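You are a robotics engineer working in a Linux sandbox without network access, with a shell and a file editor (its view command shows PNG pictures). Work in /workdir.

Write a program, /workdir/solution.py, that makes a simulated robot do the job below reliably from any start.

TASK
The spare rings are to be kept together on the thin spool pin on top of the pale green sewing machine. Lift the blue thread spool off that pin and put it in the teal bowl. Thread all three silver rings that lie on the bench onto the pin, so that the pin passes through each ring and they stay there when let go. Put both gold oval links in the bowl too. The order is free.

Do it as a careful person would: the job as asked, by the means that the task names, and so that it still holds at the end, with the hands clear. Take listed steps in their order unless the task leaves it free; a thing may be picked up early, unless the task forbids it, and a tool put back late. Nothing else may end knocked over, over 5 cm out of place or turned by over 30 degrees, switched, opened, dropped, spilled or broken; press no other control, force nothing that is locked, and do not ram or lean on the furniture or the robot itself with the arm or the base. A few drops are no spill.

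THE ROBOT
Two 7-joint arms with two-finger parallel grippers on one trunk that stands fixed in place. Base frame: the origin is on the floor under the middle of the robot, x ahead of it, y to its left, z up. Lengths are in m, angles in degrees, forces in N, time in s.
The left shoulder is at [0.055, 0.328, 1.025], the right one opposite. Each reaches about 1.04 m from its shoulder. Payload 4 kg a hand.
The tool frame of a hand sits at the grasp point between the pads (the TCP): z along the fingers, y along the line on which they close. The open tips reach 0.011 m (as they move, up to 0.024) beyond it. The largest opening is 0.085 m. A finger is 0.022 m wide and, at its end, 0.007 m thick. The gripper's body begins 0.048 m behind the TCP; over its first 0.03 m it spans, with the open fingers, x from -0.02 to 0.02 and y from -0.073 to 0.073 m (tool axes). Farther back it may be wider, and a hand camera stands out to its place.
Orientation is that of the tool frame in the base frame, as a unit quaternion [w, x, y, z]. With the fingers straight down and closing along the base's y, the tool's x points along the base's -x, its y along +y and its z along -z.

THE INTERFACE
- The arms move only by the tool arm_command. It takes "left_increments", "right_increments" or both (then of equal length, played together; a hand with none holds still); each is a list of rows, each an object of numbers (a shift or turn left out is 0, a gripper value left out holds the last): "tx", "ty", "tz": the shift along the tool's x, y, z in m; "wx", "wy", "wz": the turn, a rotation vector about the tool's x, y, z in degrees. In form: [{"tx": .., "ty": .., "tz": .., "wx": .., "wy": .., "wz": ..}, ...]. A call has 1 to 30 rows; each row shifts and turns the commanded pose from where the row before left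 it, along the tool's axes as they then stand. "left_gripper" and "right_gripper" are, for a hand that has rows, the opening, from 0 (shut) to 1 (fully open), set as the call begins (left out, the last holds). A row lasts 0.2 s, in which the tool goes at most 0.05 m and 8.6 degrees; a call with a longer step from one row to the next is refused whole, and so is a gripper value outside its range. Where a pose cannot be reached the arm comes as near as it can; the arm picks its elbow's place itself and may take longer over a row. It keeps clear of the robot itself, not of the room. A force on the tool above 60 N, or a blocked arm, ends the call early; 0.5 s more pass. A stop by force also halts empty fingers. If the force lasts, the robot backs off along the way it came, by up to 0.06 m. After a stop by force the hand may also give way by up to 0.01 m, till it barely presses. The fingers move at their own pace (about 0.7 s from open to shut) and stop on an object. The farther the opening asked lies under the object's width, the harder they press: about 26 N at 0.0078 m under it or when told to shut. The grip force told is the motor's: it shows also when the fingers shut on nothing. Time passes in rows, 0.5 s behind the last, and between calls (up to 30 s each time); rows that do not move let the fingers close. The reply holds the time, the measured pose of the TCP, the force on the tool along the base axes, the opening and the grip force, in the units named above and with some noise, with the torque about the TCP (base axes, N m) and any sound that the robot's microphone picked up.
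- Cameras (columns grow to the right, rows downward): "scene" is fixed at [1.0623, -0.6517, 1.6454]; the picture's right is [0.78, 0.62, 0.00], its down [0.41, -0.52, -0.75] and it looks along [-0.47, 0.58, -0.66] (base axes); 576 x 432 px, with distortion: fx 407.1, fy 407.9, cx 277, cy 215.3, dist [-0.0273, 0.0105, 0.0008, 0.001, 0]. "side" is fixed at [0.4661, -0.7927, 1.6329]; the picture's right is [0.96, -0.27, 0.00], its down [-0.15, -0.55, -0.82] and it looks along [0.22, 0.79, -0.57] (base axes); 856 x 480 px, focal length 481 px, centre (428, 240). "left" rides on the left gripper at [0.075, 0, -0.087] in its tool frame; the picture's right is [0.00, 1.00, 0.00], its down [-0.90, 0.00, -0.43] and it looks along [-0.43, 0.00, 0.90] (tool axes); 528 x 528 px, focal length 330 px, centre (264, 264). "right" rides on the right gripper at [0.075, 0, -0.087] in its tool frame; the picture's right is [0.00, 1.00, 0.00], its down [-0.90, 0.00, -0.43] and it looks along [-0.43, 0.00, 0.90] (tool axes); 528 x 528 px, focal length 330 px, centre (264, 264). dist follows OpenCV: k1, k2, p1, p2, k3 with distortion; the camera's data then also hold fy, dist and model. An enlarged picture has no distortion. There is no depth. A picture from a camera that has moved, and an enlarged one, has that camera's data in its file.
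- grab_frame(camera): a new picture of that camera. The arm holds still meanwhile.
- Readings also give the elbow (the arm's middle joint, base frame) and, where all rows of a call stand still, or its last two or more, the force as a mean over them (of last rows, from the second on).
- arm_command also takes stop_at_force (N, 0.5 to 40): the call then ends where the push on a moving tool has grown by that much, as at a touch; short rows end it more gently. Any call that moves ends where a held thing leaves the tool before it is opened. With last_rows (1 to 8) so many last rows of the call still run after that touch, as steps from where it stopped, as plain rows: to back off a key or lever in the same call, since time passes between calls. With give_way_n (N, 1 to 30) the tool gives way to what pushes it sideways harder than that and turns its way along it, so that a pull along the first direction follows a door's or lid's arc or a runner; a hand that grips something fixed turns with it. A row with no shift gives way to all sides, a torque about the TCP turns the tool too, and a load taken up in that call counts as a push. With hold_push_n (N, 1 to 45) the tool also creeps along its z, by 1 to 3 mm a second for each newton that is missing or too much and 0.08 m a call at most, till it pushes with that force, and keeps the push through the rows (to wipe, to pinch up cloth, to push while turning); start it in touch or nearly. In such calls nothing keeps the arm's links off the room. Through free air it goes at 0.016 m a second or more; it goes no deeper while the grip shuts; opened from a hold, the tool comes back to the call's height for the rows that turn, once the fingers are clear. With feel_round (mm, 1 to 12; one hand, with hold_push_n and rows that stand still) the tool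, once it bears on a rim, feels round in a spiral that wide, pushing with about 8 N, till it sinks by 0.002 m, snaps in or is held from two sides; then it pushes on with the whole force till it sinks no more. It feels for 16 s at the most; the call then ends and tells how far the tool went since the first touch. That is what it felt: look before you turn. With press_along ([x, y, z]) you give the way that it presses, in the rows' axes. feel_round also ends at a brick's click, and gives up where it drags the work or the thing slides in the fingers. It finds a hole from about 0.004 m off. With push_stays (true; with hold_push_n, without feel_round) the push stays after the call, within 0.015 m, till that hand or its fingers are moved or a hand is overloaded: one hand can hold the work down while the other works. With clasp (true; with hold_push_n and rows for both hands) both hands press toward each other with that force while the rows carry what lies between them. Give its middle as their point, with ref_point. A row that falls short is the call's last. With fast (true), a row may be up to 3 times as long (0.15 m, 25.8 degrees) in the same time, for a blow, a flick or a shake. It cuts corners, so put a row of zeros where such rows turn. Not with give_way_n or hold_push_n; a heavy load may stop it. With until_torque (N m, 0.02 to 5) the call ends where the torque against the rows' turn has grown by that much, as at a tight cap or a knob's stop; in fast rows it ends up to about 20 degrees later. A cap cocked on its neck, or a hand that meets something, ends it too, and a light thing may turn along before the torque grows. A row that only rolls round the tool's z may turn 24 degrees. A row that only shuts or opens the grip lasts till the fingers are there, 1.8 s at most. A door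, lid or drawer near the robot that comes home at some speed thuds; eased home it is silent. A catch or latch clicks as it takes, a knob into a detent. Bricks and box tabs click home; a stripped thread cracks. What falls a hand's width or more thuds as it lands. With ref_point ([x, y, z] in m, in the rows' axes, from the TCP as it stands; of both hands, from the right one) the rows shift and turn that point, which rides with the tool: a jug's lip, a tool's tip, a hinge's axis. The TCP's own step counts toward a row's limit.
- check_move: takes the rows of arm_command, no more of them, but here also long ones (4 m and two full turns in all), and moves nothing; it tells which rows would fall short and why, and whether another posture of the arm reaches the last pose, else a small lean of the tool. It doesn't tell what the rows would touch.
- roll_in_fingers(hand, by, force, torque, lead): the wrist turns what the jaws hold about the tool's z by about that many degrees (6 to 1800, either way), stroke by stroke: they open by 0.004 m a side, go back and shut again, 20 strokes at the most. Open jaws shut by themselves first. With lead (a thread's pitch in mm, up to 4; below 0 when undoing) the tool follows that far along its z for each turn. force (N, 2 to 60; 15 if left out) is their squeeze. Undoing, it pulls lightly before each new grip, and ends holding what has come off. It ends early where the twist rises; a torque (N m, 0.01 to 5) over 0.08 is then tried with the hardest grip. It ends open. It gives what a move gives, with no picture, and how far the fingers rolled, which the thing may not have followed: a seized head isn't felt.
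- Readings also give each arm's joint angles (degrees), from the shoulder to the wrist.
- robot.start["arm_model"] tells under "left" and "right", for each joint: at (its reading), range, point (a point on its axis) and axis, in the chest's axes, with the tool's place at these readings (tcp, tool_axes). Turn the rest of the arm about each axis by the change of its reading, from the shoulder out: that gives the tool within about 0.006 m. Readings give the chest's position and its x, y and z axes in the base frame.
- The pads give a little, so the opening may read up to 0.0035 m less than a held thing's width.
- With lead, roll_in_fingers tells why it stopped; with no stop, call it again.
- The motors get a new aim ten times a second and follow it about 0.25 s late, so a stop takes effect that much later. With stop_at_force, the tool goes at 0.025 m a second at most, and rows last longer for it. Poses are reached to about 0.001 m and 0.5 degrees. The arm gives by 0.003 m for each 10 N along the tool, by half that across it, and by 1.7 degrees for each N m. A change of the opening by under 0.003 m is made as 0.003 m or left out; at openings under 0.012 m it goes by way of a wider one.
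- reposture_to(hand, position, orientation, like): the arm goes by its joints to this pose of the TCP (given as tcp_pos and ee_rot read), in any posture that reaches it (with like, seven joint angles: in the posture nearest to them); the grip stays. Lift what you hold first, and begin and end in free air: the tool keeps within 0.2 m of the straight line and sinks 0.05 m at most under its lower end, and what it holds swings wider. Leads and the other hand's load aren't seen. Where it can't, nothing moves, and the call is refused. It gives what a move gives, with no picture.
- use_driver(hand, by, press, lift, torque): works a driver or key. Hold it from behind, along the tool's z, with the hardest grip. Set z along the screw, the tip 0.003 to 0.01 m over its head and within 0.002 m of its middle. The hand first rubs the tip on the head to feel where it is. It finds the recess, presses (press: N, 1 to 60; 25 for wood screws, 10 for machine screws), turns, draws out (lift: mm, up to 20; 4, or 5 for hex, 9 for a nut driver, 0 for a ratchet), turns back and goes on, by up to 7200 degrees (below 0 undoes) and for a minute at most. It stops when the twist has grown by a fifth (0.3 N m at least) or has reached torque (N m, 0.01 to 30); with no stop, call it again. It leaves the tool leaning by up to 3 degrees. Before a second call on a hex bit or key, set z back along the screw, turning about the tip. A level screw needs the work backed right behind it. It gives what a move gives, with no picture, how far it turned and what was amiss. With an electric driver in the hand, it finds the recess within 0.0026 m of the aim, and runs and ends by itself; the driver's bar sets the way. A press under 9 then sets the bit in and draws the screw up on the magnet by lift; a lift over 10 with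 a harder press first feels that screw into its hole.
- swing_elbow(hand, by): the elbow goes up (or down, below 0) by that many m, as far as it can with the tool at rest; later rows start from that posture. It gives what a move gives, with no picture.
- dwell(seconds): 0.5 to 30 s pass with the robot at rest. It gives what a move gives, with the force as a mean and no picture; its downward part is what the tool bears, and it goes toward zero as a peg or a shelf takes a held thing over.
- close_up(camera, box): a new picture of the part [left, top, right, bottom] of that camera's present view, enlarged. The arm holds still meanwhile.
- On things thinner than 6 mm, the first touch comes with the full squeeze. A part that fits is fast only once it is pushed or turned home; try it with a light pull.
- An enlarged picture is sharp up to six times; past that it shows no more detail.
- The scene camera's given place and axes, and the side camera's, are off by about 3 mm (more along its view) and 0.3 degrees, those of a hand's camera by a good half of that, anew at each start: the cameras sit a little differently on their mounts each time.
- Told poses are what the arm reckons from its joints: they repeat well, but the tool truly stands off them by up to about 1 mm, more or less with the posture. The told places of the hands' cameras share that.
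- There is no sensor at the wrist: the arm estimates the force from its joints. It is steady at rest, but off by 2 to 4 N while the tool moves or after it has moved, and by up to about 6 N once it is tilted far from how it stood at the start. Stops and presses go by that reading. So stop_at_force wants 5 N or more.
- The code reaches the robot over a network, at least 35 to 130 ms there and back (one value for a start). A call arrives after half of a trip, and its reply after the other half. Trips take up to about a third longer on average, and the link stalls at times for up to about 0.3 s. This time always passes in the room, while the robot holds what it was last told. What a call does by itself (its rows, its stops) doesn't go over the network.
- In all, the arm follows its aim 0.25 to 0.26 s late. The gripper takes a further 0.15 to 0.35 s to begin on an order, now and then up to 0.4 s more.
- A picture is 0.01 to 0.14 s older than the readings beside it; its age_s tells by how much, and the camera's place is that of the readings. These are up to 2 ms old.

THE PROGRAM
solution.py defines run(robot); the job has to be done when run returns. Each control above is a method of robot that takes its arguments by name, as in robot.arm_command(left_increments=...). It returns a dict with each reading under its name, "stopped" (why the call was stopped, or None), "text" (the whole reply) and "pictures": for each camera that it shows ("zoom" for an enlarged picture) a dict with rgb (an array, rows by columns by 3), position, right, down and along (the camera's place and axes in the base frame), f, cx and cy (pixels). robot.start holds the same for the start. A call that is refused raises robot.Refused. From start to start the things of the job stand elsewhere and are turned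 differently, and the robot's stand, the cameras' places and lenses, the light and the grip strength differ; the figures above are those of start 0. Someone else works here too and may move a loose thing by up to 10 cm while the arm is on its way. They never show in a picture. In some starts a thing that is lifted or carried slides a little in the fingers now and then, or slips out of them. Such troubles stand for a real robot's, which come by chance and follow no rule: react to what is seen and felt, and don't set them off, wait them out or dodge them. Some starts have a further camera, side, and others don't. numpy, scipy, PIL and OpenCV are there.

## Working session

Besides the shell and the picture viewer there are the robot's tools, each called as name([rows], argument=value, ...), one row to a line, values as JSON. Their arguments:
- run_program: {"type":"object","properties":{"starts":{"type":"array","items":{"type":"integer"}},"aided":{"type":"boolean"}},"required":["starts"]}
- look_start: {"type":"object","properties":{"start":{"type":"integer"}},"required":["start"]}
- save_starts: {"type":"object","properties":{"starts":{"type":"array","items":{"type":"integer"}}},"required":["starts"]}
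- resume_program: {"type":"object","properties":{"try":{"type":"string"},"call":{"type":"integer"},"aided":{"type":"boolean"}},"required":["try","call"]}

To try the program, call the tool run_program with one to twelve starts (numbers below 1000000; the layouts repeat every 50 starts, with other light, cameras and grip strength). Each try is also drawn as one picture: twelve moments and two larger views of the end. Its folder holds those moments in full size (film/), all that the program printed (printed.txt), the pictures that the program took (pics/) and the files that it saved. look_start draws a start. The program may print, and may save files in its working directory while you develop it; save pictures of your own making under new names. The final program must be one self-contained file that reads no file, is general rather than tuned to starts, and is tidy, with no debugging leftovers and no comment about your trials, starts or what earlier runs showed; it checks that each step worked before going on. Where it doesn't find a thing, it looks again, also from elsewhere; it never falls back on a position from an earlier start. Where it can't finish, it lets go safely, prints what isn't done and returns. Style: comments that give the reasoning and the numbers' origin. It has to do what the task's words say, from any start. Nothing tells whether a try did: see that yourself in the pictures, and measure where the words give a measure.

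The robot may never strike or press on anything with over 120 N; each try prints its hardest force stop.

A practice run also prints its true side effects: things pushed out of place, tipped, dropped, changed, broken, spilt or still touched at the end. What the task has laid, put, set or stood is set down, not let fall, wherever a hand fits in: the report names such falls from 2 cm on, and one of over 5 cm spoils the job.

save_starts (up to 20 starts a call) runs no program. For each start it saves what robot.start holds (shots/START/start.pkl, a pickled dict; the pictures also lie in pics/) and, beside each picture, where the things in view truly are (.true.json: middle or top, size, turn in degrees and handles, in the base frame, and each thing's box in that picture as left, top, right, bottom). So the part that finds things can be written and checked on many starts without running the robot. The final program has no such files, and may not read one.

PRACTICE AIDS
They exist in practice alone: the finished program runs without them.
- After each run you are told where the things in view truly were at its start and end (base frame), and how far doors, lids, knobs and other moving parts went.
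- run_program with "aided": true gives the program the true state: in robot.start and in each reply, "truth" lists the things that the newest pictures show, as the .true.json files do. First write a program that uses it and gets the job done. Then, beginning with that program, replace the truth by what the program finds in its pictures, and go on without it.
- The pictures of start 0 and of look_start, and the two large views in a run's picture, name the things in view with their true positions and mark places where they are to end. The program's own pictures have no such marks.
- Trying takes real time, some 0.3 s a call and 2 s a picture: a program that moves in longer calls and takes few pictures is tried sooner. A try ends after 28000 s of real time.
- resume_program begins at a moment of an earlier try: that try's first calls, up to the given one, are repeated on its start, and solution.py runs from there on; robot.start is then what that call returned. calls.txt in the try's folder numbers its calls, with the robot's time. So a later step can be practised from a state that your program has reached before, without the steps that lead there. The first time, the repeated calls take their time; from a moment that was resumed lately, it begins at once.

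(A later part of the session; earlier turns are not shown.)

```bash
cd /workdir && sed -n 420,900p solution.py
```

```text
        """Go by the joints to the parking pose in the working posture: elbow up, camera
        on top, and the three rolling joints at the middle of their range."""
        pose = self.parking
        wrist, upper, fore = self.triangle(pose)
        upper, fore = np.degrees([upper, fore])
        like = [self.first_axis * bearing(wrist), upper, 0, fore - upper, 0, 180 - pose[4] - fore, 0]
        x, y, z, w = Rotation.from_matrix(tool_axes(pose[3], pose[4])).as_quat()
        try:
            self.reading = self.robot.reposture_to(hand=self.hand, position=pose[:3].tolist(), like=[
                float(angle) for angle in like], orientation=[float(c) for c in (w, x, y, z)])
        except self.robot.Refused as refusal:
            raise Stuck(f"the {self.hand} arm cannot take its posture: {refusal}")
        self.aim, self.axes = pose.copy(), tool_axes(pose[3], pose[4])
        self.check_arrival(pose)

    def check_arrival(self, pose):
        now = self.measured()
        if self.reading["stopped"] or np.linalg.norm(now[:3] - pose[:3]) > 0.008 or np.abs(now - pose)[3:].max() > 3:
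            self.sync()
            raise Stuck(f"the {self.hand} arm did not get there ({self.reading['stopped']})")

    def play(self, poses, **options):
        """One call through up to 30 poses. Says whether it ran to its end."""
        rows, last, axes = [], self.aim, self.axes
        for pose in poses:
            new_axes = tool_axes(pose[3], pose[4])
            step = [*(pose - last)[:3] @ axes, *Rotation.from_matrix(axes.T @ new_axes).as_rotvec(degrees=True)]
            rows.append({name: float(value) for name, value in zip(("tx", "ty", "tz", "wx", "wy", "wz"), step)})
            last, axes = pose, new_axes
        try:
            self.reading = self.robot.arm_command(**{f"{self.hand}_increments": rows}, **options)
        except self.robot.Refused as refusal:
            raise Stuck(f"the {self.hand} arm refuses a move: {refusal}")
        self.aim, self.axes = last.copy(), axes
        if self.reading["stopped"]:
            self.sync()
        if self.load is not None and (self.told_loss() or not self.jaws_held_apart()):
            self.give_up_load()
        return not self.reading["stopped"]

    def told_loss(self):
        return "left the tool" in (self.reading["stopped"] or "")

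    def jaws_held_apart(self):
        return self.read("finger_gap") >= self.asked + 0.003

    def give_up_load(self):
        """Wait till what has slipped out has landed, see that the hand is empty, and report the loss."""
        place, heard, self.load = self.load_place(), self.reading["text"], None
        self.reading = self.robot.dwell(seconds=1)
        heard += self.reading["text"]
        if self.jaws_held_apart():   # it fell only a little, and they have shut on it again where it rests
            self.set_gap(self.gap + LET_GO)
        raise Lost("it slipped out of the fingers", place, silent="thud" not in heard)

    def gripper(self, gap):
        """The option of arm_command that sets this opening."""
        self.gap = self.asked = gap
        return {f"{self.hand}_gripper": float(np.clip(gap / FULL_GAP, 0, 1))}

    def move(self, *stations, step=0.03, **options):
        """Through the stations along straight lines, at step m and 6 degrees a row at most."""
        poses = np.vstack([between(a, b, step, 6.0) for a, b in zip((self.aim, *stations), stations)])
        for part in np.array_split(poses, int(np.ceil(len(poses) / 30))):
            if not self.play(part, **options) and self.told_loss():   # late news of a loss that is known
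                self.play(part)
            self.check_arrival(part[-1])

    def feel(self, goal, force=6):
        """Creep to goal, or until something is touched; 6 N is just above the error of the
        force reading. Gives how far above goal the hand ends."""
        poses = between(self.aim, goal, 0.004, 2.0)
        for part in np.array_split(poses, int(np.ceil(len(poses) / 30))):
            if not self.play(part, stop_at_force=force):
                break
        return self.measured()[2] - goal[2]

    def back_out(self):
        way, self.way_out = self.way_out, []
        if way:
            self.move(*way, step=0.015)

    def set_gap(self, gap):
        """Set the fingers, which lets go of what they hold. Gives the opening reached."""
        self.load, before = None, self.read("finger_gap")
        options = self.gripper(gap)
        for _ in range(3):   # until they stand; the gripper may begin late
            self.play([self.aim], **options)
            self.gap = self.read("finger_gap")
            if abs(self.gap - gap) < 0.002 or (abs(self.gap - before) > 0.003 and self.read("grip_force") > 10):
                break
        return self.gap

    def roadmap(self, site, ends):
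        """Stations for a way between two poses, these first and last, and the cost of each leg.
        They lie over the open bench and in front of the ends, with the hand turned as at either end."""
        held = np.zeros(3) if self.load is None else self.load[:, :3].mean(0)
        start, goal = tips = to_base(ends, held[None])[:, 0]
        u, v, z = grid((-0.31, -0.22, -0.13), np.arange(-0.5, 0.4, 0.1), 0)
        places = np.vstack([site.base(np.column_stack([u, v, z])),
                            *(tips - out * heading(site.yaw) for out in (0, 0.045, 0.09, 0.135, 0.2))])
        heights = [z for z in (*tips[:, 2], *tips[:, 2] + 0.05, 1.0, 1.17, 1.23) if z >= tips[:, 2].min()]
        points = np.vstack([start, *(places * [1, 1, 0] + z * UP for z in heights), goal])
        a, b = np.triu_indices(len(points))
        passed = points[a] + np.linspace(0.04, 0.96, 12)[:, None, None] * (points[b] - points[a])
        toll = np.where(passed[..., 2] < site.floor_under(passed), np.inf,
                        1 if self.load is None else site.hazard(passed))
        tolls = np.empty((len(points), len(points)))
        tolls[a, b] = tolls[b, a] = toll.mean(0)
        stations = np.vstack([pose_for(points, *end[3:], held) for end in ends])
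        lengths = np.linalg.norm(points[:, None] - points, axis=-1) + 0.01   # a corner counts as 1 cm,
        turned = lengths + 0.001 * np.hypot(*(ends[1] - ends[0])[3:])        # a degree as 1 mm
        return stations, np.block([[lengths, turned], [turned, lengths]]) * np.tile(tolls, (2, 2))

    def route(self, site, goal):
        """The stations of a free way to goal: the shortest, or with a load the least hazardous."""
        ends, balls = np.array([self.aim, goal]), self.balls()
        tall = [thing for thing in site.things if thing.kind == "spool"]
        # 25 mm of room, but near an end no more than there is at that end.
        end_room = np.minimum(site.clearance(ends, balls, avoid=tall), 0.025) - 0.002
        allowed = max(1.0, self.strain(ends).max() + 0.02)

        def free(poses):
            away = np.linalg.norm(poses[:, None, :3] - ends[:, :3], axis=-1)
            need = np.minimum(0.025, (end_room + 0.2 * away).min(1))
            return (self.strain(poses) <= allowed) & (site.clearance(poses, balls, avoid=tall) >= need)

        if self.load is None and free(between(*ends, 0.012, 5.0)).all():
            return [goal]
        stations, costs = self.roadmap(site, ends)
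        usable = free(stations)
        stations, costs = stations[usable], costs[np.ix_(usable, usable)]

        @functools.cache
        def open_leg(a, b):
            return free(between(stations[a], stations[b], 0.012, 5.0)).all()

        for _ in range(1500):   # only the legs of the best way so far are checked, as that takes the time
            totals, following = csgraph.dijkstra(costs, indices=len(costs) - 1, return_predecessors=True)
            if np.isinf(totals[0]):
                break
            way = [0]
            while following[way[-1]] >= 0:
                way.append(following[way[-1]])
            blocked = [(a, b) for a, b in zip(way, way[1:]) if not open_leg(a, b)]
            if not blocked:
                return list(stations[way[1:]])
            for a, b in blocked:
                costs[a, b] = costs[b, a] = np.inf
        raise Stuck(f"no free way for the {self.hand} hand")

    def park(self, site):
        """Out of the other arm's way, with the joints unwound."""
        if np.linalg.norm((self.aim - self.parking)[:3]) > 0.02:
            try:
                self.move(*self.route(site, self.parking), step=0.04)
            except Stuck:
                if self.aim[2] < 1.19:   # a change of posture sinks by 5 cm and must stay over the spool
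                    raise
        if self.wound() or np.linalg.norm((self.aim - self.parking)[:3]) > 0.02:
            try:
                self.take_posture()
            except Stuck:   # a wrist that has flipped over swings less wide from a straighter pose
                self.move(pose_for(self.parking[:3] + 0.12 * heading(self.parking[3]), self.parking[3], 50))
                self.take_posture()

    def travel(self, site, goal, *beyond, gap=None):
        """Go to goal by a free way and on through the poses beyond it, and set the empty
        fingers meanwhile. One arm works at a time."""
        self.partner.park(site)
        options = {} if gap is None else self.gripper(gap)
        self.move(*self.route(site, goal), *beyond, step=0.04 if self.load is None else 0.03, **options)


# ---------------------------------------------------------------------------
# Choosing grasps and releases. Candidates are scored by a cost without unit:
# about 1 for each thing that is a little awkward, infinite for what cannot be.
# ---------------------------------------------------------------------------
SPOOL_LIFT = PIN_TOP_Z - TOP_Z + 0.025   # clear of the pin, also if it slides a little in the fingers


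@dataclass
class Grasp:
    arm: Arm
    pose: np.ndarray    # with the jaws shut on the thing
    width: float        # of the thing between them
    opening: float      # of the jaws on the way there
    cost: float
    draw: np.ndarray = None   # the shift by which the hand draws the thing, if it is not to be lifted


def look_pose(poses):
    """Where the hand stops for a close look before a grasp: the thing shows just
    above the finger tips, and these are still higher than the bowl's rim."""
    return shifted(backed(poses, 0.07), 0.035 * UP)


def crowding(room):
    """A cost that grows as the free room falls under 15 mm."""
    return np.where(room < 0.002, np.inf, 4 * np.clip(1 - room / 0.015, 0, 1) ** 2)


def effort(arm, *pose_sets):
    """A cost for the hardest of the poses."""
    strain = np.max([arm.strain(poses) for poses in pose_sets], axis=0)
    return np.where(strain > 0.9, np.inf, strain ** 2)


def dislike(site, thing, azimuth):
    """A cost for coming at a thing once more from a side that did not work."""
    return sum(2 * np.exp(-(wrap(azimuth - tried, 180) / 25) ** 2) for tried in site.tried(thing))


def threading_poses(site, arm, ring, pose):
    """For a ring that is taken in this pose: the poses over the pin and down on the
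    stack, and the cost, for the best lean of the hand. The pin is too far away to
    be reached from above, so the hand leans about as it did when it took the ring."""
    centre, bore = to_tool(pose, np.array([ring.centre, pose[:3] + UP]))
    azimuth, tilt = grid(arm.facing(site.pin) + np.arange(-30, 31, 10), np.arange(10, 76, 2))
    slant = np.arcsin(-(tool_axes(azimuth, tilt) @ bore * heading(azimuth)).sum(-1))   # above 0: the far side is up
    rise = RING_R * np.sin(slant)[:, None]
    # Only the ring's far side has to pass over the pin's tip.
    over = pose_for(site.pin + UP * (PIN_TOP_Z + 0.003 + RING_WIRE - rise), azimuth, tilt, centre)
    down = pose_for(site.stack_top() + UP * (RING_WIRE + np.abs(rise)), azimuth, tilt, centre)
    hand = hand_balls(0.055)
    cost = (effort(arm, over, down) + (np.degrees(slant) / 14) ** 2 + ((azimuth - arm.facing(site.pin)) / 40) ** 2
            + crowding(site.clearance(down, hand[hand[:, 2] < -0.015], pin=False)) / 2)
    best = np.argmin(cost)
    return over[best], down[best], cost[best]


def beside_bowl(site, load, azimuth):
    """Where the hand stops to look at the bowl, so that a load that slips there does not fall in."""
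    return pose_for(site.bowl - 0.105 * heading(azimuth) + 0.10 * UP, azimuth, 28, load[:, :3].mean(0))


def depth_in_bowl(load, gap, tilt, ahead):
    """How low over the bowl's foot the middle of a load can be let down, for each of these tilts of the hand
    and distances past the bowl's middle. The hand keeps 5 mm off: the bowl is 3 mm out of round and is seen to 2."""
    height = np.arange(0.104, 0.004, -0.002)
    poses = pose_for(ahead[:, None] * heading(0.0) + height[:, None, None] * UP, 0, tilt, load[:, :3].mean(0))
    balls = np.vstack([hand_balls(gap) + [0, 0, 0, 0.005], load])
    free = (bowl_distance(to_base(poses, balls[:, :3]), np.zeros(3)) > balls[:, 3]).all(-1)
    return height[np.cumprod(free[1:], axis=0).sum(0)]


def bowl_release(site, arm, load, gap, start):
    """The pose in which the hand lets go in the bowl of a load that it brings from start, and the cost.
    The knuckles are as wide as the bowl, so the more the hand leans, the less deep it gets."""
    tilt, ahead = grid(np.arange(0, 51, 5), (-0.006, 0, 0.006, 0.012))
    azimuths = arm.facing(site.bowl) + np.arange(-120, 121, 15)
    tilt, ahead, height = np.repeat([tilt, ahead, depth_in_bowl(load, gap, tilt, ahead)], len(azimuths), axis=1)
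    azimuth = np.resize(azimuths, len(tilt))
    places = site.bowl + ahead[:, None] * heading(azimuth) + height[:, None] * UP
    poses = pose_for(places, azimuth, tilt, load[:, :3].mean(0))
    beside, hand = beside_bowl(site, load, azimuth), hand_balls(gap)
    room = np.min([site.clearance(poses, hand, floor=BENCH_Z, bowl=False),
                   site.clearance(beside, np.vstack([hand, load]), bowl=False) - 0.01], axis=0)
    cost = (effort(arm, poses, beside) + crowding(room) + site.hazard(beside[:, :3]) / 4
            + ((height - BOWL_FLOOR) / 0.02) ** 2 + (tilt / 40) ** 2 + ((azimuth - arm.facing(site.bowl)) / 90) ** 2)
    way = apart(beside[:, :3], start)
    cost += (way - way.min()) / 0.2   # coming in from the bowl's far side, 0.2 m on, is a little awkward
    cost[height > BOWL_H] = np.inf
    best = np.argmin(cost)
    return poses[best], cost[best]


def room_to_slide(arm, pose):
    """How far the arm's load can slide down unnoticed in this pose, before it drops from
    the lower corner of the finger tips: about 5 mm for a link, and 30 for the spool."""
    sides = np.abs(arm.load[:, 1] - arm.load[:, 1].mean())
    gripped = to_base(pose, arm.load[sides > 0.8 * sides.max(), :3])
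    return max(0, gripped[:, 2].max() - to_base(pose, np.array([[-0.011, 0, tip_reach(arm.gap)]]))[0, 2])


def bowl_entry(site, arm, pose, slide):
    """The stations that take the arm's load over the near rim and down the inner wall, to end above pose.
    It is carried low, so that it has little way to fall; but even if it has slid down by slide, it keeps
    6 mm off, for the bowl is too light to be felt and would be pushed away."""
    load = arm.load + [*(-slide * UP @ tool_axes(*pose[3:])), 0]
    held = load[:, :3].mean(0)
    end = to_base(pose, held[None])[0] - site.bowl
    ahead = np.linspace(-0.095, end @ heading(pose[3]), 9)
    height = np.maximum(depth_in_bowl(load + [0, 0, 0, 0.006], arm.gap, pose[4], ahead), end[2] + slide + 0.012)
    height = np.maximum.accumulate(height[::-1])[::-1]
    return pose_for(site.bowl + ahead[:, None] * heading(pose[3]) + height[:, None] * UP, *pose[3:], held)


def held_balls(thing, pose):
    balls = thing.balls()
    return np.column_stack([to_tool(pose, balls[:, :3]), balls[:, 3]])


def grasp_pose(thing, azimuth, tilt, width):
    """The poses that shut the jaws to this width on a thing."""
    if thing.kind == "spool":   # a little above its middle, so that the tips clear what it rests on
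        return pose_for(thing.centre + 0.005 * UP, azimuth, tilt, (0, 0, 0.010))
    # Upright fingers only catch the upper slope of a thin wire and squeeze it out.
    # Leaning, with the corners of the tips on the surface, they get at its widest part.
    # The pads rise backwards from these corners, which therefore go 1 mm past its middle.
    corner = thing.centre - thing.half_height * UP + 0.001 * heading(azimuth)
    return pose_for(corner, azimuth, tilt, (-0.011, 0, tip_reach(width)))


def obstacles(site, thing):
    """The other things and the rings on the pin; but not a rosette on which this one lies."""
    stack = [Thing("ring", site.stack_top() - RING_WIRE * UP, UP)] if site.done["ring"] else []
    return [other for other in site.things + stack if other is not thing
            and (other.kind != "rosette" or apart(other.centre, thing.centre) > 0.06)]


def approach_room(site, thing, poses, gap):
    """The free room round the hand on its way down to a thing."""
    balls, others = hand_balls(gap), obstacles(site, thing) if gap > 0 else ()
    way = [poses + share * (look_pose(poses) - poses) for share in (0, 0.15, 0.5, 1)]
    return np.min([site.clearance(part, balls, floor=thing.floor, avoid=others) for part in way], axis=0)


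def grasps_of_lying(site, arm, thing):
    """Grasps on a thing that lies or stands on a surface, the best first."""
    facing = arm.facing(thing.centre)
    # A link is held from 30 degrees of tilt on, the thicker ring also with less. A spool is
    # to end lying in the bowl, where the hand is upright. Past 64 the hand's body touches down.
    least, best = {"link": (32, 44), "ring": (20, 44), "spool": (0, 48 if thing.upright else 15)}[thing.kind]
    spares = (0.016, 0.009)   # the jaws come 8 mm a side wider than the thing, in a tight place 4.5
    tilts = np.arange(least, 65, 4)
    if thing.upright:   # round from above
        ways = [(thing.width, 0, facing + np.arange(-130, 131, 10), np.zeros(27))]
    else:   # across its length, where it settles in the jaws by itself
        half_turn, skew = grid((0, 180), np.arange(-20, 21, 5))
        along = bearing(thing.axis) + half_turn + skew
        ways = [(thing.width, 0, along, (skew / 12) ** 2)]
        if thing.kind == "spool":   # or by its flat ends; in a tight place the tips stop short, with 10 mm of hold
            ways += [(SPOOL_H, short, along + 90, 1 + short / 0.007 + (skew / 8) ** 2) for short in (0, 0.014)]
    grasps = []
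    for width, short, azimuths, costs in ways:
        azimuth, tilt = grid(facing + wrap(azimuths - facing), tilts)
        poses = backed(grasp_pose(thing, azimuth, tilt, width), short)
        cost = (np.repeat(costs, len(tilts)) + effort(arm, poses, look_pose(poses))
                + ((tilt - best) / 15) ** 2 + ((azimuth - facing) / 100) ** 2 + dislike(site, thing, azimuth))
        poses, cost = poses[np.isfinite(cost)], cost[np.isfinite(cost)]
        for extra, spare in enumerate(spares):
            total = cost + extra + crowding(approach_room(site, thing, poses, width + spare))
            grasps += [Grasp(arm, pose, width, width + spare, c) for pose, c in zip(poses, total) if np.isfinite(c)]
    return sorted(grasps, key=lambda grasp: grasp.cost)


def grasps_on_pin(site, arm, thing):
    """The same for what is on the pin, and has to come straight up by the pin's length."""
    facing = arm.facing(thing.centre)
    azimuth, tilt = grid(facing + np.arange(-30, 31, 10), np.arange(20, 81, 2))
    poses, opening = grasp_pose(thing, azimuth, tilt, thing.width), thing.width + 0.024
    hand = hand_balls(opening)
    cost = (effort(arm, poses, shifted(poses, SPOOL_LIFT * UP)) + (tilt / 70) ** 2 + ((azimuth - facing) / 40) ** 2
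            + crowding(site.clearance(poses, hand[hand[:, 2] < -0.015], pin=False)) / 2 + dislike(site, thing, azimuth))
    return [Grasp(arm, poses[i], thing.width, opening, cost[i]) for i in np.argsort(cost) if np.isfinite(cost[i])]


def choose_grasp(site, arms, thing):
    """The best grasp of any of the arms, counting what it takes to put the thing away."""
    best = None
    for arm in arms:
        tilts = set()   # the tilt settles how the thing sits in the hand, so each is followed up once
        for grasp in (grasps_on_pin if site.on_pin(thing) else grasps_of_lying)(site, arm, thing):
            if best and grasp.cost >= best.cost:
                break
            if grasp.pose[4] in tilts:
                continue
            tilts.add(grasp.pose[4])
            if thing.kind == "ring":
                grasp.cost += threading_poses(site, arm, thing, grasp.pose)[-1]
            else:
                load = held_balls(thing, grasp.pose)
                grasp.cost += bowl_release(site, arm, load, grasp.width + LET_GO, thing.centre)[-1]
            if grasp.cost < (best.cost if best else np.inf):
                best = grasp
    return best


def way_into_open(site, arm, thing, pose):
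    """The shift by which the fingers, from this pose in a thing's hole, best draw it along the surface, or None."""
    direction, distance = grid(np.arange(0, 360, 10), (0.03, 0.05, 0.08, 0.11, 0.14))
    shift = distance[:, None] * heading(direction)
    way = pose + np.linspace(0, 1, 9)[:, None, None] * np.pad(shift, ((0, 0), (0, 2)))
    end = thing.centre + shift
    free = (site.inside_bench(end) > 0.04) & ~site.by_edge(end, 0.03)
    # The hand is to come no nearer to anything than it is; the thing may brush along, as it has play round the tips.
    for balls, play in ((hand_balls(0), 0.001), (held_balls(thing, pose), 0.005)):
        room = site.clearance(way, balls, floor=thing.floor, avoid=obstacles(site, thing))
        free &= room.min(0) >= min(room[0, 0], 0.006) - play
    # The farther it ends from everything, up to a hand's width, the more ways there are to lift it.
    space = site.clearance(pose_for(end + 0.03 * UP, 0, 0), np.zeros((1, 4)), floor=thing.floor)
    cost = np.where(free, effort(arm, *way) + distance / 0.1 + np.clip(0.09 - space, 0, 1) / 0.012, np.inf)
    cost += 3 * site.by_edge(end, 0.04)   # the outer 2 cm of the machine's top are rounded off
    return shift[np.argmin(cost)] if np.isfinite(cost.min()) else None


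def choose_drag(site, arms, thing):
    """For a ring or link that is too hemmed in to be lifted, or sags over an edge: the shut
    fingers, which need less room, reach into its hole and draw it out into the open."""
    x, y = grid(np.linspace(-0.011, 0.011, 9), (-0.007, 0, 0.007))
    tips = np.vstack([np.column_stack([x, y, np.full(len(x), tip_reach(0) - back)]) for back in (0, 0.004, 0.008)])
    wire, drags = thing.balls(10), []
    for arm in arms:
        facing = arm.facing(thing.centre)
        azimuth, tilt, ahead, aside = grid(facing + np.arange(-130, 131, 10), np.arange(12, 61, 8),
                                           (-0.012, -0.007, -0.002, 0.003, 0.008), (-0.005, 0, 0.005))
        poses = shifted(grasp_pose(thing, azimuth, tilt, 0),
                        ahead[:, None] * heading(azimuth) + aside[:, None] * heading(azimuth + 90))
        play = spatial.KDTree(wire[:, :3]).query(to_base(poses, tips))[0].min(1) - wire[0, 3]
        cost = (effort(arm, poses, look_pose(poses)) + crowding(3 * play) + ((azimuth - facing) / 100) ** 2
                + dislike(site, thing, azimuth))
        poses, cost = poses[np.isfinite(cost)], cost[np.isfinite(cost)]
        cost += crowding(approach_room(site, thing, poses, 0))
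        drags += [Grasp(arm, pose, 0, 0, c) for pose, c in zip(poses, cost) if np.isfinite(c)]
    for drag in sorted(drags, key=lambda drag: drag.cost)[:20]:
        drag.draw = way_into_open(site, drag.arm, thing, drag.pose)
        if drag.draw is not None:
            return drag
    return None


def resting_pose(site, arm):
    """The pose that lays the arm's load on a clear spot of the bench, leaning as for a grasp."""
    spots = site.spots()
    spots = spots[spots[:, 2] < BED_Z]
    poses = pose_for(spots, arm.facing(spots), 44, arm.load[:, :3].mean(0))
    balls = arm.balls()
    poses = shifted(poses, (BENCH_Z - (to_base(poses[0], balls[:, :3])[:, 2] - balls[:, 3]).min()) * UP)
    room = np.minimum(site.clearance(poses, balls, floor=BENCH_Z, avoid=site.things), site.inside_bench(spots) / 2)
    return poses[np.argmin(effort(arm, poses, look_pose(poses)) + crowding(room / 4) + apart(spots, arm.aim[:3]))]


# ---------------------------------------------------------------------------
# Seeing. Each thing has a known shape and rests on a known surface, so it is found
# by trying places for it and scoring, up to 1, how well the picture agrees.
#
# Colours are logarithms, so that shade leaves them alone and a colour cast only
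# shifts them: brightness, blue over yellow, and green over red. Measured:
#           wood    ring    link    machine   bowl's rim   thread
#   blue   -0.54   -0.11   -0.84     0.00       0.13        0.55
#   green  -0.21   -0.03   -0.26     0.12       0.28        0.30
# ---------------------------------------------------------------------------
LIGHT, BLUE, GREEN = range(3)
# Half axes of a loop, and how far beside it the background is read.
LOOPS = {"ring": (RING_R, RING_R, 0.007), "link": (LINK_A, LINK_B, 0.0055), "bowl": (BOWL_R, BOWL_R, 0.009),
         "bore": (0.007, 0.007, 0.005), "rosette": (0.040, 0.040, 0.030)}
SEEN = 0.5    # the least score that is worth a closer look
SURE = 0.66   # grain, shadows and the rosettes' ribbons stay under this
FAINT = 0.4   # and on the machine's plain top under this


class View:
    """A picture with its camera."""

    def __init__(self, picture, on_hand=False):
        self.on_hand = on_hand
        self.origin = np.array(picture["position"], float)
        self.axes = np.column_stack([picture[name] for name in ("right", "down", "along")])
        self.focal = np.array([picture["f"], picture.get("fy", picture["f"])])
        self.middle = np.array([picture["cx"], picture["cy"]]) - 0.5
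        self.radial = picture.get("dist", (0, 0))[:2]   # the other terms stay under a pixel
        logs = np.log(cv2.GaussianBlur(np.asarray(picture["rgb"], np.float32), (0, 0), 0.6) + 10)
        self.colour = np.dstack([logs.mean(2), logs[..., 2] - logs[..., :2].mean(2), logs[..., 1] - logs[..., 0]])

    def moved(self, turn, shift):
        """The view with its camera turned by this matrix about the origin, and then shifted."""
        view = copy.copy(self)
        view.origin, view.axes = turn @ self.origin + shift, turn @ self.axes
        return view

    def pixels(self, points):
        local = (points - self.origin) @ self.axes
        flat = local[..., :2] / np.maximum(local[..., 2:], 0.01)
        square = np.minimum((flat ** 2).sum(-1, keepdims=True), 2)
        return flat * (1 + self.radial[0] * square + self.radial[1] * square ** 2) * self.focal + self.middle

    def shows(self, points, margin=0):
        pixels = self.pixels(points)
        # A hand's own fingers fill its picture from 5 degrees under the middle on, but for a strip between them.
        across, down = np.moveaxis((pixels + [0, margin] - self.middle) / self.focal, -1, 0)
```

View /workdir/runs/059_start728/film.png

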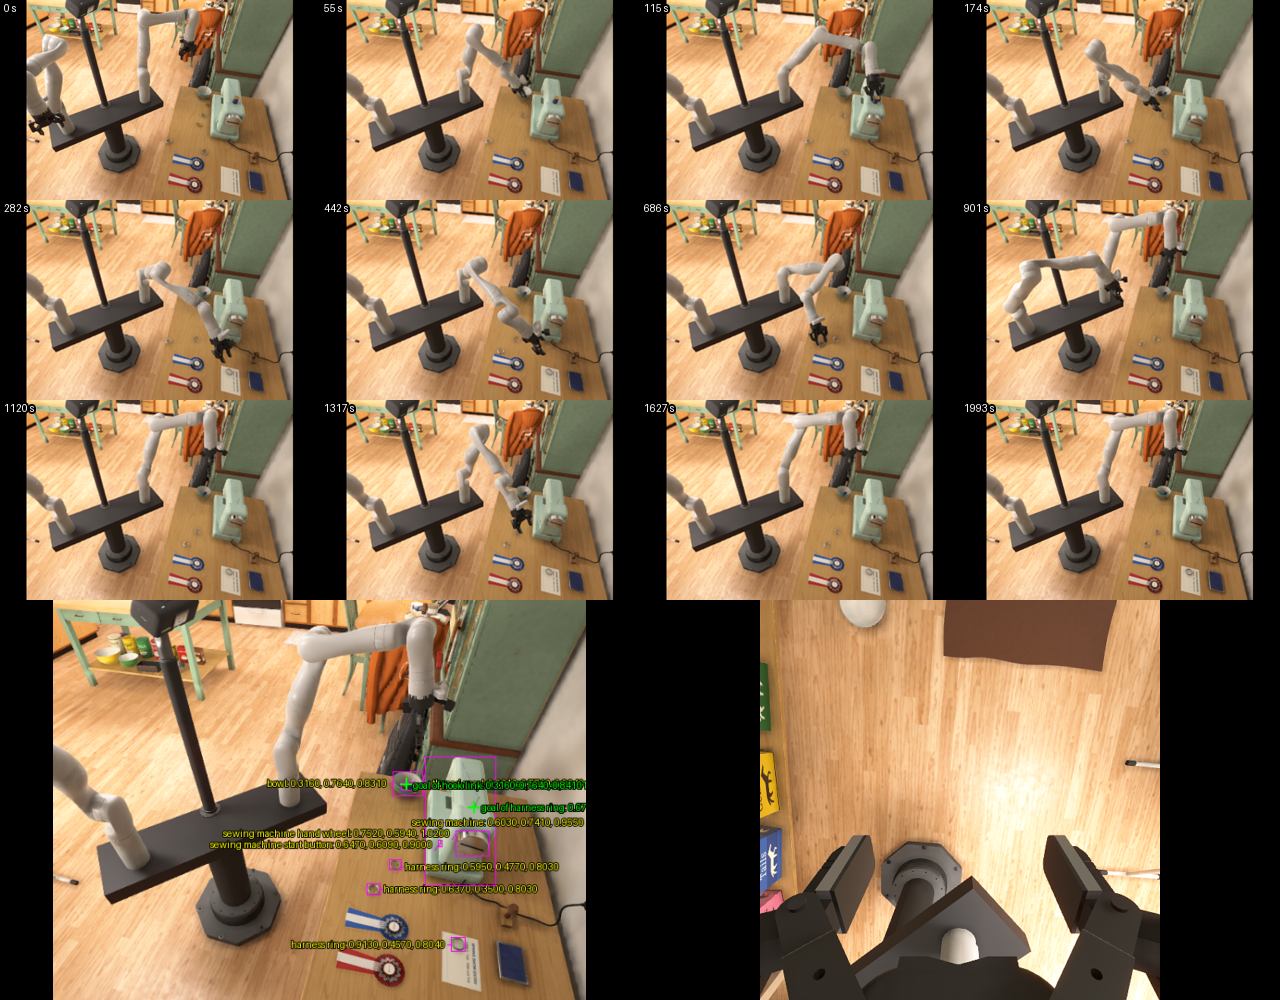

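```bash
cd /workdir && sed -n 900,1260p solution.py
```

```text
        across, down = np.moveaxis((pixels + [0, margin] - self.middle) / self.focal, -1, 0)
        fingers = (down > 0.09) & ((np.abs(across) > 0.1) | (down > 0.45)) & self.on_hand
        return ((pixels > margin) & (pixels + margin < self.colour.shape[1::-1])).all(-1) & ~fingers

    def point_at(self, pixel, height):
        ray = self.axes @ [*((pixel - self.middle) / self.focal), 1]
        return self.origin + ray * (height - self.origin[2]) / min(ray[2], -0.01)

    def sample(self, points):
        """The colours at a table of points, channel by channel."""
        pixels = self.pixels(points).astype(np.float32)
        colours = cv2.remap(self.colour, pixels, None, cv2.INTER_LINEAR, borderMode=cv2.BORDER_REPLICATE)
        return np.ascontiguousarray(np.moveaxis(colours, -1, 0))


def level_grid(middle, half, pitch):
    """A table of points round middle, out to half along x and y."""
    x, y = (np.arange(-count, count + 1) * pitch for count in np.ceil(np.broadcast_to(half, 2) / pitch))
    return middle + np.stack(np.broadcast_arrays(x[:, None], y, 0), -1)


def peak_weights(scores, depth=0.02):
    """Weights for a mean over the top of a peak, which is steadier than its very best place."""
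    weights = np.maximum(scores - scores.max() + depth, 0)
    return weights / weights.sum()


def eased(contrast, half):
    """From 0 towards 1 as a contrast grows; 0.5 at half."""
    contrast = np.maximum(contrast, 0)
    return contrast / (contrast + half)


def camera_place(view, gap):
    """Where a hand's camera truly sits, and the score for that, from a view in the tool frame.
    The finger tips are darker and greyer than the bench; their inner and upper edges are
    sought. The corners are cut, so the upper ones lie at x = 8.5 mm and not at 11."""
    half, tip, error = gap / 2, tip_reach(gap), np.zeros(3)
    edges = [edge for side in (-1, 1) for share in np.linspace(-1, 1, 6) for edge in (   # a point, and a step out
        ((0.0065 * share, side * half, tip), (0, -side * 0.0005, 0)),
        ((0.0085, side * (half + 0.0035 + 0.0025 * share), tip), (0.0006, 0, 0)))]
    points, out = np.moveaxis(np.array(edges), 1, 0)
    for reach, count in ((0.008, 21), (0.001, 11)):
        errors = error + np.column_stack(grid(*3 * [np.linspace(-reach, reach, count)])) @ view.axes.T
        contrast = view.sample(points + out - errors[:, None]) - view.sample(points - out - errors[:, None])
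        scores = eased(contrast[LIGHT] - contrast[BLUE], 0.4).mean(1)
        error = peak_weights(scores, 0.01) @ errors
    return view.origin + error, scores.max()


def loop_evidence(kind, inner, wire, outer):
    """How far a spot looks like a piece of the loop, from its colour and those on its two sides.
    Each contrast is measured by about half of what a blurred camera leaves of it."""
    if kind == "link":   # gold is yellower than anything that it can lie on
        return eased(np.minimum(inner[BLUE], outer[BLUE]) - wire[BLUE], 0.08)
    if kind == "bore":   # a standing spool's evenly wooden top, round the dark hole of 7 mm
        hole = wire[LIGHT] - inner[LIGHT] - 2 * np.abs(wire - outer).sum(0)
        return eased(hole, 0.2) * (outer[BLUE] < -0.25)
    if kind == "rosette":   # red or blue pleats round a white button
        return np.float32(((wire[BLUE] > 0.3) | (wire[GREEN] < -0.42)) & (np.hypot(*inner[BLUE:]) < 0.3))
    if kind == "bowl":   # teal against the white inside; the outer wall is teal too
        teal = np.minimum(wire[GREEN] - inner[GREEN], wire[GREEN] - outer[GREEN] + 0.15)
        return eased(teal, 0.06) * (inner[BLUE] > -0.3) * (inner[LIGHT] > 4.3)
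    # A ring differs from what lies on both sides of it, and that is one and the same surface.
    ridge = np.tensordot(np.float32([0.15, 1, 4]), (wire - inner) * (wire - outer), 1)
    step = np.hypot(*(inner - outer)[BLUE:])
    tint = np.hypot(*wire[BLUE:]) - np.maximum(np.hypot(*outer[BLUE:]), 0.2)   # and it is greyer than that
    return eased(np.sqrt(np.maximum(ridge, 0)) - 0.5 * step - np.maximum(tint, 0), 0.1)


def loop_scores(view, kind, middle, half, pitch, yaws):
    """The places round middle, and for each yaw the score of a level loop at each of them."""
    a, b, aside = LOOPS[kind]
    places = level_grid(middle, half, pitch)
    patch = view.sample(level_grid(middle, np.add(half, a + aside + 2 * pitch), pitch))
    if kind == "bowl":   # its rim is 3 mm wide and as much out of round
        patch[GREEN] = ndimage.maximum_filter(patch[GREEN], round(0.0045 / pitch))
    margin = (np.array(patch.shape[1:]) - places.shape[:2]) // 2

    def beside(offset):
        x, y = margin + np.round([offset.real / pitch, offset.imag / pitch]).astype(int)
        return patch[:, x:x + places.shape[0], y:y + places.shape[1]]

    turn = np.radians(np.arange(0, 360, 18))
    wire, normal = a * np.cos(turn) + 1j * b * np.sin(turn), np.exp(1j * np.arctan2(a * np.sin(turn), b * np.cos(turn)))
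    return places, np.array([
        sum(loop_evidence(kind, *(beside((point + side * aside * out) * spin) for side in (-1, 0, 1)))
            for point, out in zip(wire, normal)) / len(turn) for spin in np.exp(1j * np.radians(yaws))])


def find_loops(view, kind, middle, half, allowed=lambda points: True, least=SEEN):
    """Rings, links or bowls' rims at the height of middle and within half of it, the best first."""
    yaws = np.arange(0.0, 180, 15) if kind == "link" else np.zeros(1)
    places, scores = loop_scores(view, kind, middle, half, 0.0015, yaws)
    peaks = (scores == ndimage.maximum_filter(scores, (5, 13, 13), mode=("wrap", "nearest", "nearest")))
    peaks = np.argwhere(peaks & (scores > 0.8 * least) & view.shows(places))
    found = []
    for turn, x, y in sorted(peaks, key=lambda peak: -scores[tuple(peak)]):
        rough = Thing(kind, places[x, y], heading(yaws[turn]) if kind == "link" else UP)
        if not allowed(rough.centre) or any(rough.unlike(thing) < 0.012 for thing in found):
            continue
        fine_yaws = yaws[turn] + (np.arange(-12, 13, 3) if kind == "link" else np.zeros(1))
        near, fine = loop_scores(view, kind, places[x, y], 0.005, 0.0005, fine_yaws)
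        weights = peak_weights(fine)
        axis = heading(weights.sum((1, 2)) @ fine_yaws) if kind == "link" else UP
        if fine.max() > least:
            found.append(Thing(kind, np.tensordot(weights.sum(0), near, 2), axis, fine.max()))
    return sorted(found, key=lambda thing: -thing.score)


def spool_scores(view, centres, axis):
    """Scores for a spool with this axis: blue all over the near side of its thread, which is 29 mm
    thick and 35 mm long, but not just beside that, nor on its flanges. What is only a little
    blue, as the bowl's rim that may hide a part of it, hardly counts against either."""
    sight = view.origin - centres
    side = np.cross(axis, sight)
    side /= np.linalg.norm(side, axis=-1, keepdims=True)
    front, end = np.cross(side, axis), np.sign(sight @ axis)[:, None] * axis

    def bluer(than, radius, angles, lengths):
        angle, length = grid(np.radians(angles), lengths)
        spots = np.column_stack([radius * np.cos(angle), radius * np.sin(angle), length])
        blue = view.sample(centres[:, None] + spots @ np.stack([front, side, end], 1))[BLUE]
        return np.tanh((blue - than) / 0.15).mean(1)

    # The near flange stands out by 1.5 mm and hides a strip of the thread.
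    strip = min(0.0015 * np.median(np.abs(sight @ axis) / (sight * front).sum(-1)), 0.006)
    thread = bluer(0.1, 0.0145, (-62, -35, 0, 35, 62), (-0.0155, -0.008, 0, 0.007, 0.016 - strip))
    beside = bluer(0.3, 0.0165, (-90, 90), (-0.014, -0.007, 0, 0.007, 0.014))
    flanges = bluer(0.3, SPOOL_R, (-62, -35, 0, 35, 62), (-0.020, 0.020))
    terms = np.array([thread, -beside, -flanges])   # a blue ribbon or the ink pad meets two of the three
    return (3 * terms.min(0) + terms.mean(0)) / 4


def find_spools(view, foot, half, allowed, least):
    """The best place for the spool, standing or lying on the surface on which foot is.
    From straight above, a standing one shows its bore and no blue."""
    bores = find_loops(view, "bore", foot + SPOOL_H * UP, half, allowed, SURE)
    found = [Thing("spool", bore.centre - SPOOL_H / 2 * UP, UP, bore.score) for bore in bores]
    for axis in [UP, *heading(np.arange(0.0, 180, 10))]:
        spool = Thing("spool", foot, axis, 0)
        places = level_grid(foot + spool.half_height * UP, half, 0.003)
        places = places[ndimage.maximum_filter(view.sample(places)[BLUE], 9) > 0.25]
        places = places[view.shows(places) & allowed(places)][:30000]
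        if len(places):
            near = level_grid(places[spool_scores(view, places, axis).argmax()], 0.005, 0.0005).reshape(-1, 3)
            scores = spool_scores(view, near, axis)
            spool.centre, spool.score = peak_weights(scores) @ near, scores.max()
            found.append(spool)
    return sorted((spool for spool in found if spool.score > least), key=lambda spool: -spool.score)[:1]


def find(view, kind, foot, half, allowed=lambda points: True, least=SEEN):
    """Things of a kind that rest at the height of foot, within half of it."""
    if kind == "spool":
        return find_spools(view, foot, half, allowed, least)
    middle = foot + Thing(kind, foot, UP).half_height * UP
    if kind == "ring" and middle[2] > TOP_Z:   # it scores little if it tops the dark stack or hangs over the edge
        rings = find_loops(view, kind, middle, half, allowed, FAINT)
        return [Thing(kind, ring.centre, UP, ring.score + SURE - FAINT) for ring in rings]
    return find_loops(view, kind, middle, half, allowed, least)


def greenness(view):
    """For each pixel, from -1 for wood to 1 for the machine. The yellowest quarter of a picture is
    wood, which tells the camera's cast. What is dark is the cabinet or a finger, and counts for nothing."""
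    light, blue, green = np.moveaxis(view.colour, -1, 0)
    wood = np.median(green[blue <= np.percentile(blue, 25)])
    return np.clip((green - wood - 0.16) / 0.12, -1, 1.0 * (light > np.clip(np.median(light) - 0.4, 4.3, 4.6)))


def likely_sites(views):
    """A few rough sites within reach, with the machine's front to the robot, at
    which the views show green in the middle of its parts and wood round its bed."""
    distance, azimuth, turn = grid(np.arange(0.5, 1.3, 0.03), np.arange(-110, 111, 2), np.arange(-75, 76, 15))
    pins, yaws = distance[:, None] * heading(azimuth), azimuth + turn
    inside = [box.reshape(3, 2).mean(1) + [0, share * np.ptp(box[2:4]), 0]
              for box in MACHINE for share in (-0.35, 0, 0.35)]
    around = [(u, v, BENCH_Z) for u in (-0.14, 0, 0.14) for v in (-0.15, 0, 0.2, 0.35) if u or not 0 <= v < 0.3]
    scores = np.zeros(len(pins))
    for view in views:
        green = cv2.blur(greenness(view), (5, 5))
        for sign, probes in ((1, inside), (-1, around)):
            for u, v, z in probes:
                pixels = view.pixels(pins + u * heading(yaws) + v * heading(yaws + 90) + z * UP)
                scores += sign * ndimage.map_coordinates(green, pixels.T[::-1], order=0) / len(probes)
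    for _ in range(5):
        best = np.argmax(scores)
        yield Site(pins[best], yaws[best])
        scores[(apart(pins, pins[best]) < 0.1) & (np.abs(yaws - yaws[best]) < 25)] = -np.inf


def find_machine(views, guess=None):
    """The site at which the machine's outline is pale green within and not green
    round about, and its score. A guess is refined; without one, it is sought."""
    corners = np.array([list(itertools.product(*box.reshape(3, 2))) for box in MACHINE])
    wider = corners + 0.04 * np.sign(corners - corners.mean(1, keepdims=True)) * [1, 1, 0.5]
    greens, middle = [greenness(view) for view in views], MACHINE[0, 2:4].mean()

    def site_at(place):   # place holds the bed's middle and the yaw, which hardly affect each other
        return Site(place[:2] - middle * heading(place[2] + 90)[:2], place[2])

    def score(site):
        if abs(wrap(site.yaw - bearing(site.pin))) > 80:   # from afar it looks much the same when turned round
            return -1
        sums, areas = np.zeros(2), np.full(2, 1000.0)   # a mere sliver is to score low
        for view, green in zip(views, greens):
            zones = np.zeros(green.shape, np.uint8)
            for zone, boxes in enumerate((wider, corners), 1):
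                for box in view.pixels(site.base(boxes)):
                    cv2.fillConvexPoly(zones, cv2.convexHull((16 * box).astype(np.int32)), zone, shift=4)
            for zone in (0, 1):
                values = green[zones == zone + 1]
                sums[zone], areas[zone] = sums[zone] + values.sum(), areas[zone] + len(values)
        return np.diff(sums / areas)[0] / 2

    def refined(site):
        place = np.array([*site.base([0, middle, 0])[:2], site.yaw])
        for size in (1, 0.3):
            simplex = place + size * np.vstack([np.zeros(3), np.diag([0.02, 0.02, 6])])
            place = optimize.minimize(lambda place: -score(site_at(place)), place, method="Nelder-Mead", options={
                "initial_simplex": simplex, "maxfev": 80}).x
        return site_at(place)

    site = max(map(refined, [guess] if guess else likely_sites(views)), key=score)
    return site, score(site)


# ---------------------------------------------------------------------------
# Looking about
# ---------------------------------------------------------------------------
class Scout:
    """Takes the hands' cameras where they are needed, and notes in the site what they show."""

    def __init__(self, robot, arms):
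        self.robot, self.arms, self.site = robot, arms, None
        self.mounts = {arm: View(robot.start["pictures"][arm.hand], on_hand=True)   # in the tool frame
                       .moved(arm.axes.T, -arm.aim[:3] @ arm.axes) for arm in arms}
        self.camera_places = {arm: [] for arm in arms}

    def picture(self, arm):
        """A new picture of the hand's camera. Its told place may be off by more than the
        3 mm that a grasp on a ring forgives, so it is placed by what it shows of the fingers."""
        view = View(self.robot.grab_frame(camera=arm.hand)["pictures"][arm.hand], on_hand=True)
        mount, places, gap = self.mounts[arm], self.camera_places[arm], arm.read("finger_gap")
        if arm.load is None and gap > 0.035:   # open, with nothing pressing on the pads
            mount.colour = view.colour
            place, score = camera_place(mount, gap)
            if score > 0.55:   # such fits agree within 0.4 mm; before a dark background they score less
                places.append(place)
        if places:
            view.origin = arm.read("tcp_pos") + arm.measured_axes() @ np.median(places, axis=0)
        return view

    def overviews(self):
        """New pictures of the fixed cameras."""
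        return [View(self.robot.grab_frame(camera=name)["pictures"][name])
                for name in self.robot.start["pictures"] if name not in ("left", "right")]

    def find_site(self):
        """Find the machine roughly with the fixed cameras, then from close by, and the things before it."""
        views = [View(picture) for name, picture in self.robot.start["pictures"].items()
                 if name not in ("left", "right")]
        site, score = find_machine(views)
        for arm in self.arms:
            arm.move(shifted(arm.aim, (arm.parking - arm.aim)[2] * UP))
            arm.take_posture()
        if score < 0.55:   # other green furniture scores up to 0.5, so look again, also from the hands
            views = self.overviews()
            for arm, azimuth in itertools.product(self.arms, (-25, 25)):
                arm.move(pose_for(arm.shoulder + 0.55 * heading(azimuth) + 0.22 * UP, azimuth, 42))
                views.append(self.picture(arm))
                arm.move(arm.parking)
            site, score = find_machine(views)
        if score < 0.4:
            raise Setback("the sewing machine is not to be seen")
        self.site = site
        close = list(self.tour(self.before_machine(), 0.25, 3))
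        site, score = find_machine(close, site)
        if score < 0.6:
            site, score = find_machine(views + close)
        if score < 0.5:
            raise Setback("what looked like the sewing machine is not one from close by")
        self.site = site
        for view in close:
            self.take_in(view)
        site.note(Thing("spool", site.pin + (TOP_Z + SPOOL_H / 2) * UP, UP))   # as the task says; seen before the grasp
        if site.bowl is None and not self.seek_bowl():
            raise Setback("the bowl is not to be seen")

    def before_machine(self):
        """Over the middle of the open bench between the robot and the machine."""
        return self.site.base([-0.18, 0, PIN_TOP_Z])

    def clearness(self, view, points, margin=30):
        """From 0 to 1, how well the view shows a thing at each point, with so many pixels round it.
        At 0.4 m a link's wire is three pixels wide; at 0.75 m, or at a low angle, it blurs away.
        On top of the machine a ring may lean on the grey hand wheel, and then needs a nearer view."""
        sight = view.origin - points
        distance = np.linalg.norm(sight, axis=-1)
        plain = (sight[:, 2] > 0.5 * distance) & view.shows(points, margin) & ~self.site.hides(view.origin, points)
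        return np.clip((np.where(points[:, 2] > TOP_Z, 0.57, 0.75) - distance) / 0.35, 0, 1) * plain

    def outlooks(self, arm):
        """Easy poses in the open from which the arm's camera can look at the bench."""
        site = self.site
        u, v, z, turn, tilt = grid(np.arange(-0.45, 0, 0.1), np.arange(-0.55, 0.5, 0.1), (0.98, 1.08, 1.18),
                                   (-40, 0, 40), (15, 30, 45))
        points = site.base(np.column_stack([u, v, z]))
        poses = pose_for(points, arm.facing(points) + turn, tilt)
        poses = poses[(arm.strain(poses) < 0.5) & ((site.inside_bench(points) > 0.08) | (arm.load is None))]
        return poses[site.clearance(poses, arm.balls(FULL_GAP)) > 0.05]

    def tour(self, place, spread, count, depth=1.0, margin=30):
        """Up to count pictures, each from where it shows most of what is still unseen round
        place and down to depth under it. A hand that holds something is the one that looks."""
        spots = self.site.spots()
        under = (spots[:, 2] < place[2] + 0.01) & (spots[:, 2] > place[2] - depth)
        interest = under / (1 + (apart(spots, place) / spread) ** 2) ** 2
        arms = [arm for arm in self.arms if arm.load is not None] or self.arms
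        outlooks = [(arm, pose) for arm in arms for pose in self.outlooks(arm)]
        shown = np.array([self.clearness(self.mounts[arm].moved(tool_axes(*pose[3:]), pose[:3]), spots, margin)
                          for arm, pose in outlooks])
        for _ in range(count if outlooks else 0):
            ways = np.array([np.linalg.norm((pose - arm.aim)[:3]) for arm, pose in outlooks])
            best = np.argmax(shown @ interest / (1 + 0.3 * ways))
            arm, pose = outlooks[best]
            try:
                arm.travel(self.site, pose, gap=FULL_GAP if arm.load is None else None)
            except Stuck:
                pass
            else:
                interest *= 1 - 0.9 * shown[best]
                yield self.picture(arm)
            shown[best] = 0

    def rims(self, view, middle, half, least):
        """Where the foot of the bowl is, if the view shows its rim within half of middle."""
        rims = find_loops(view, "bowl", middle, half, lambda point: self.site.floor_under(point) == BENCH_Z, least)
        return [rim.centre - BOWL_H * UP for rim in rims[:1]]

    def see_bowl(self, view):
        """Note where a hand's view shows the bowl. Says whether it does."""
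        middle = view.point_at(view.middle * [1, 0.75], BENCH_Z + BOWL_H)
        feet = self.rims(view, middle, min(0.45, 1.3 * np.linalg.norm(middle - view.origin)), 0.55)
        if feet:
            self.site.bowl = feet[0]
        return bool(feet)

    def seek_bowl(self):
        """Look for the bowl where it was last, or where a fixed camera shows something
        like it, and then all over the bench. Says whether it was found."""
        hints, middle = [self.site.bowl], self.site.base([0, 0, BENCH_Z + BOWL_H])
        if self.site.bowl is None:
            hints = [foot for view in self.overviews() for foot in self.rims(view, middle, 0.6, 0.3)]
        tours = [(hint + BOWL_H * UP, 0.04, 2) for hint in hints] + [(self.before_machine(), 0.6, 16)]
        return any(self.see_bowl(view) for tour in tours for view in self.tour(*tour, margin=90))

    def take_in(self, view, floors=(BENCH_Z,), kinds=("ring", "link")):
        """Note the bowl, and the things of these kinds that lie loose on these surfaces."""
        site = self.site
```

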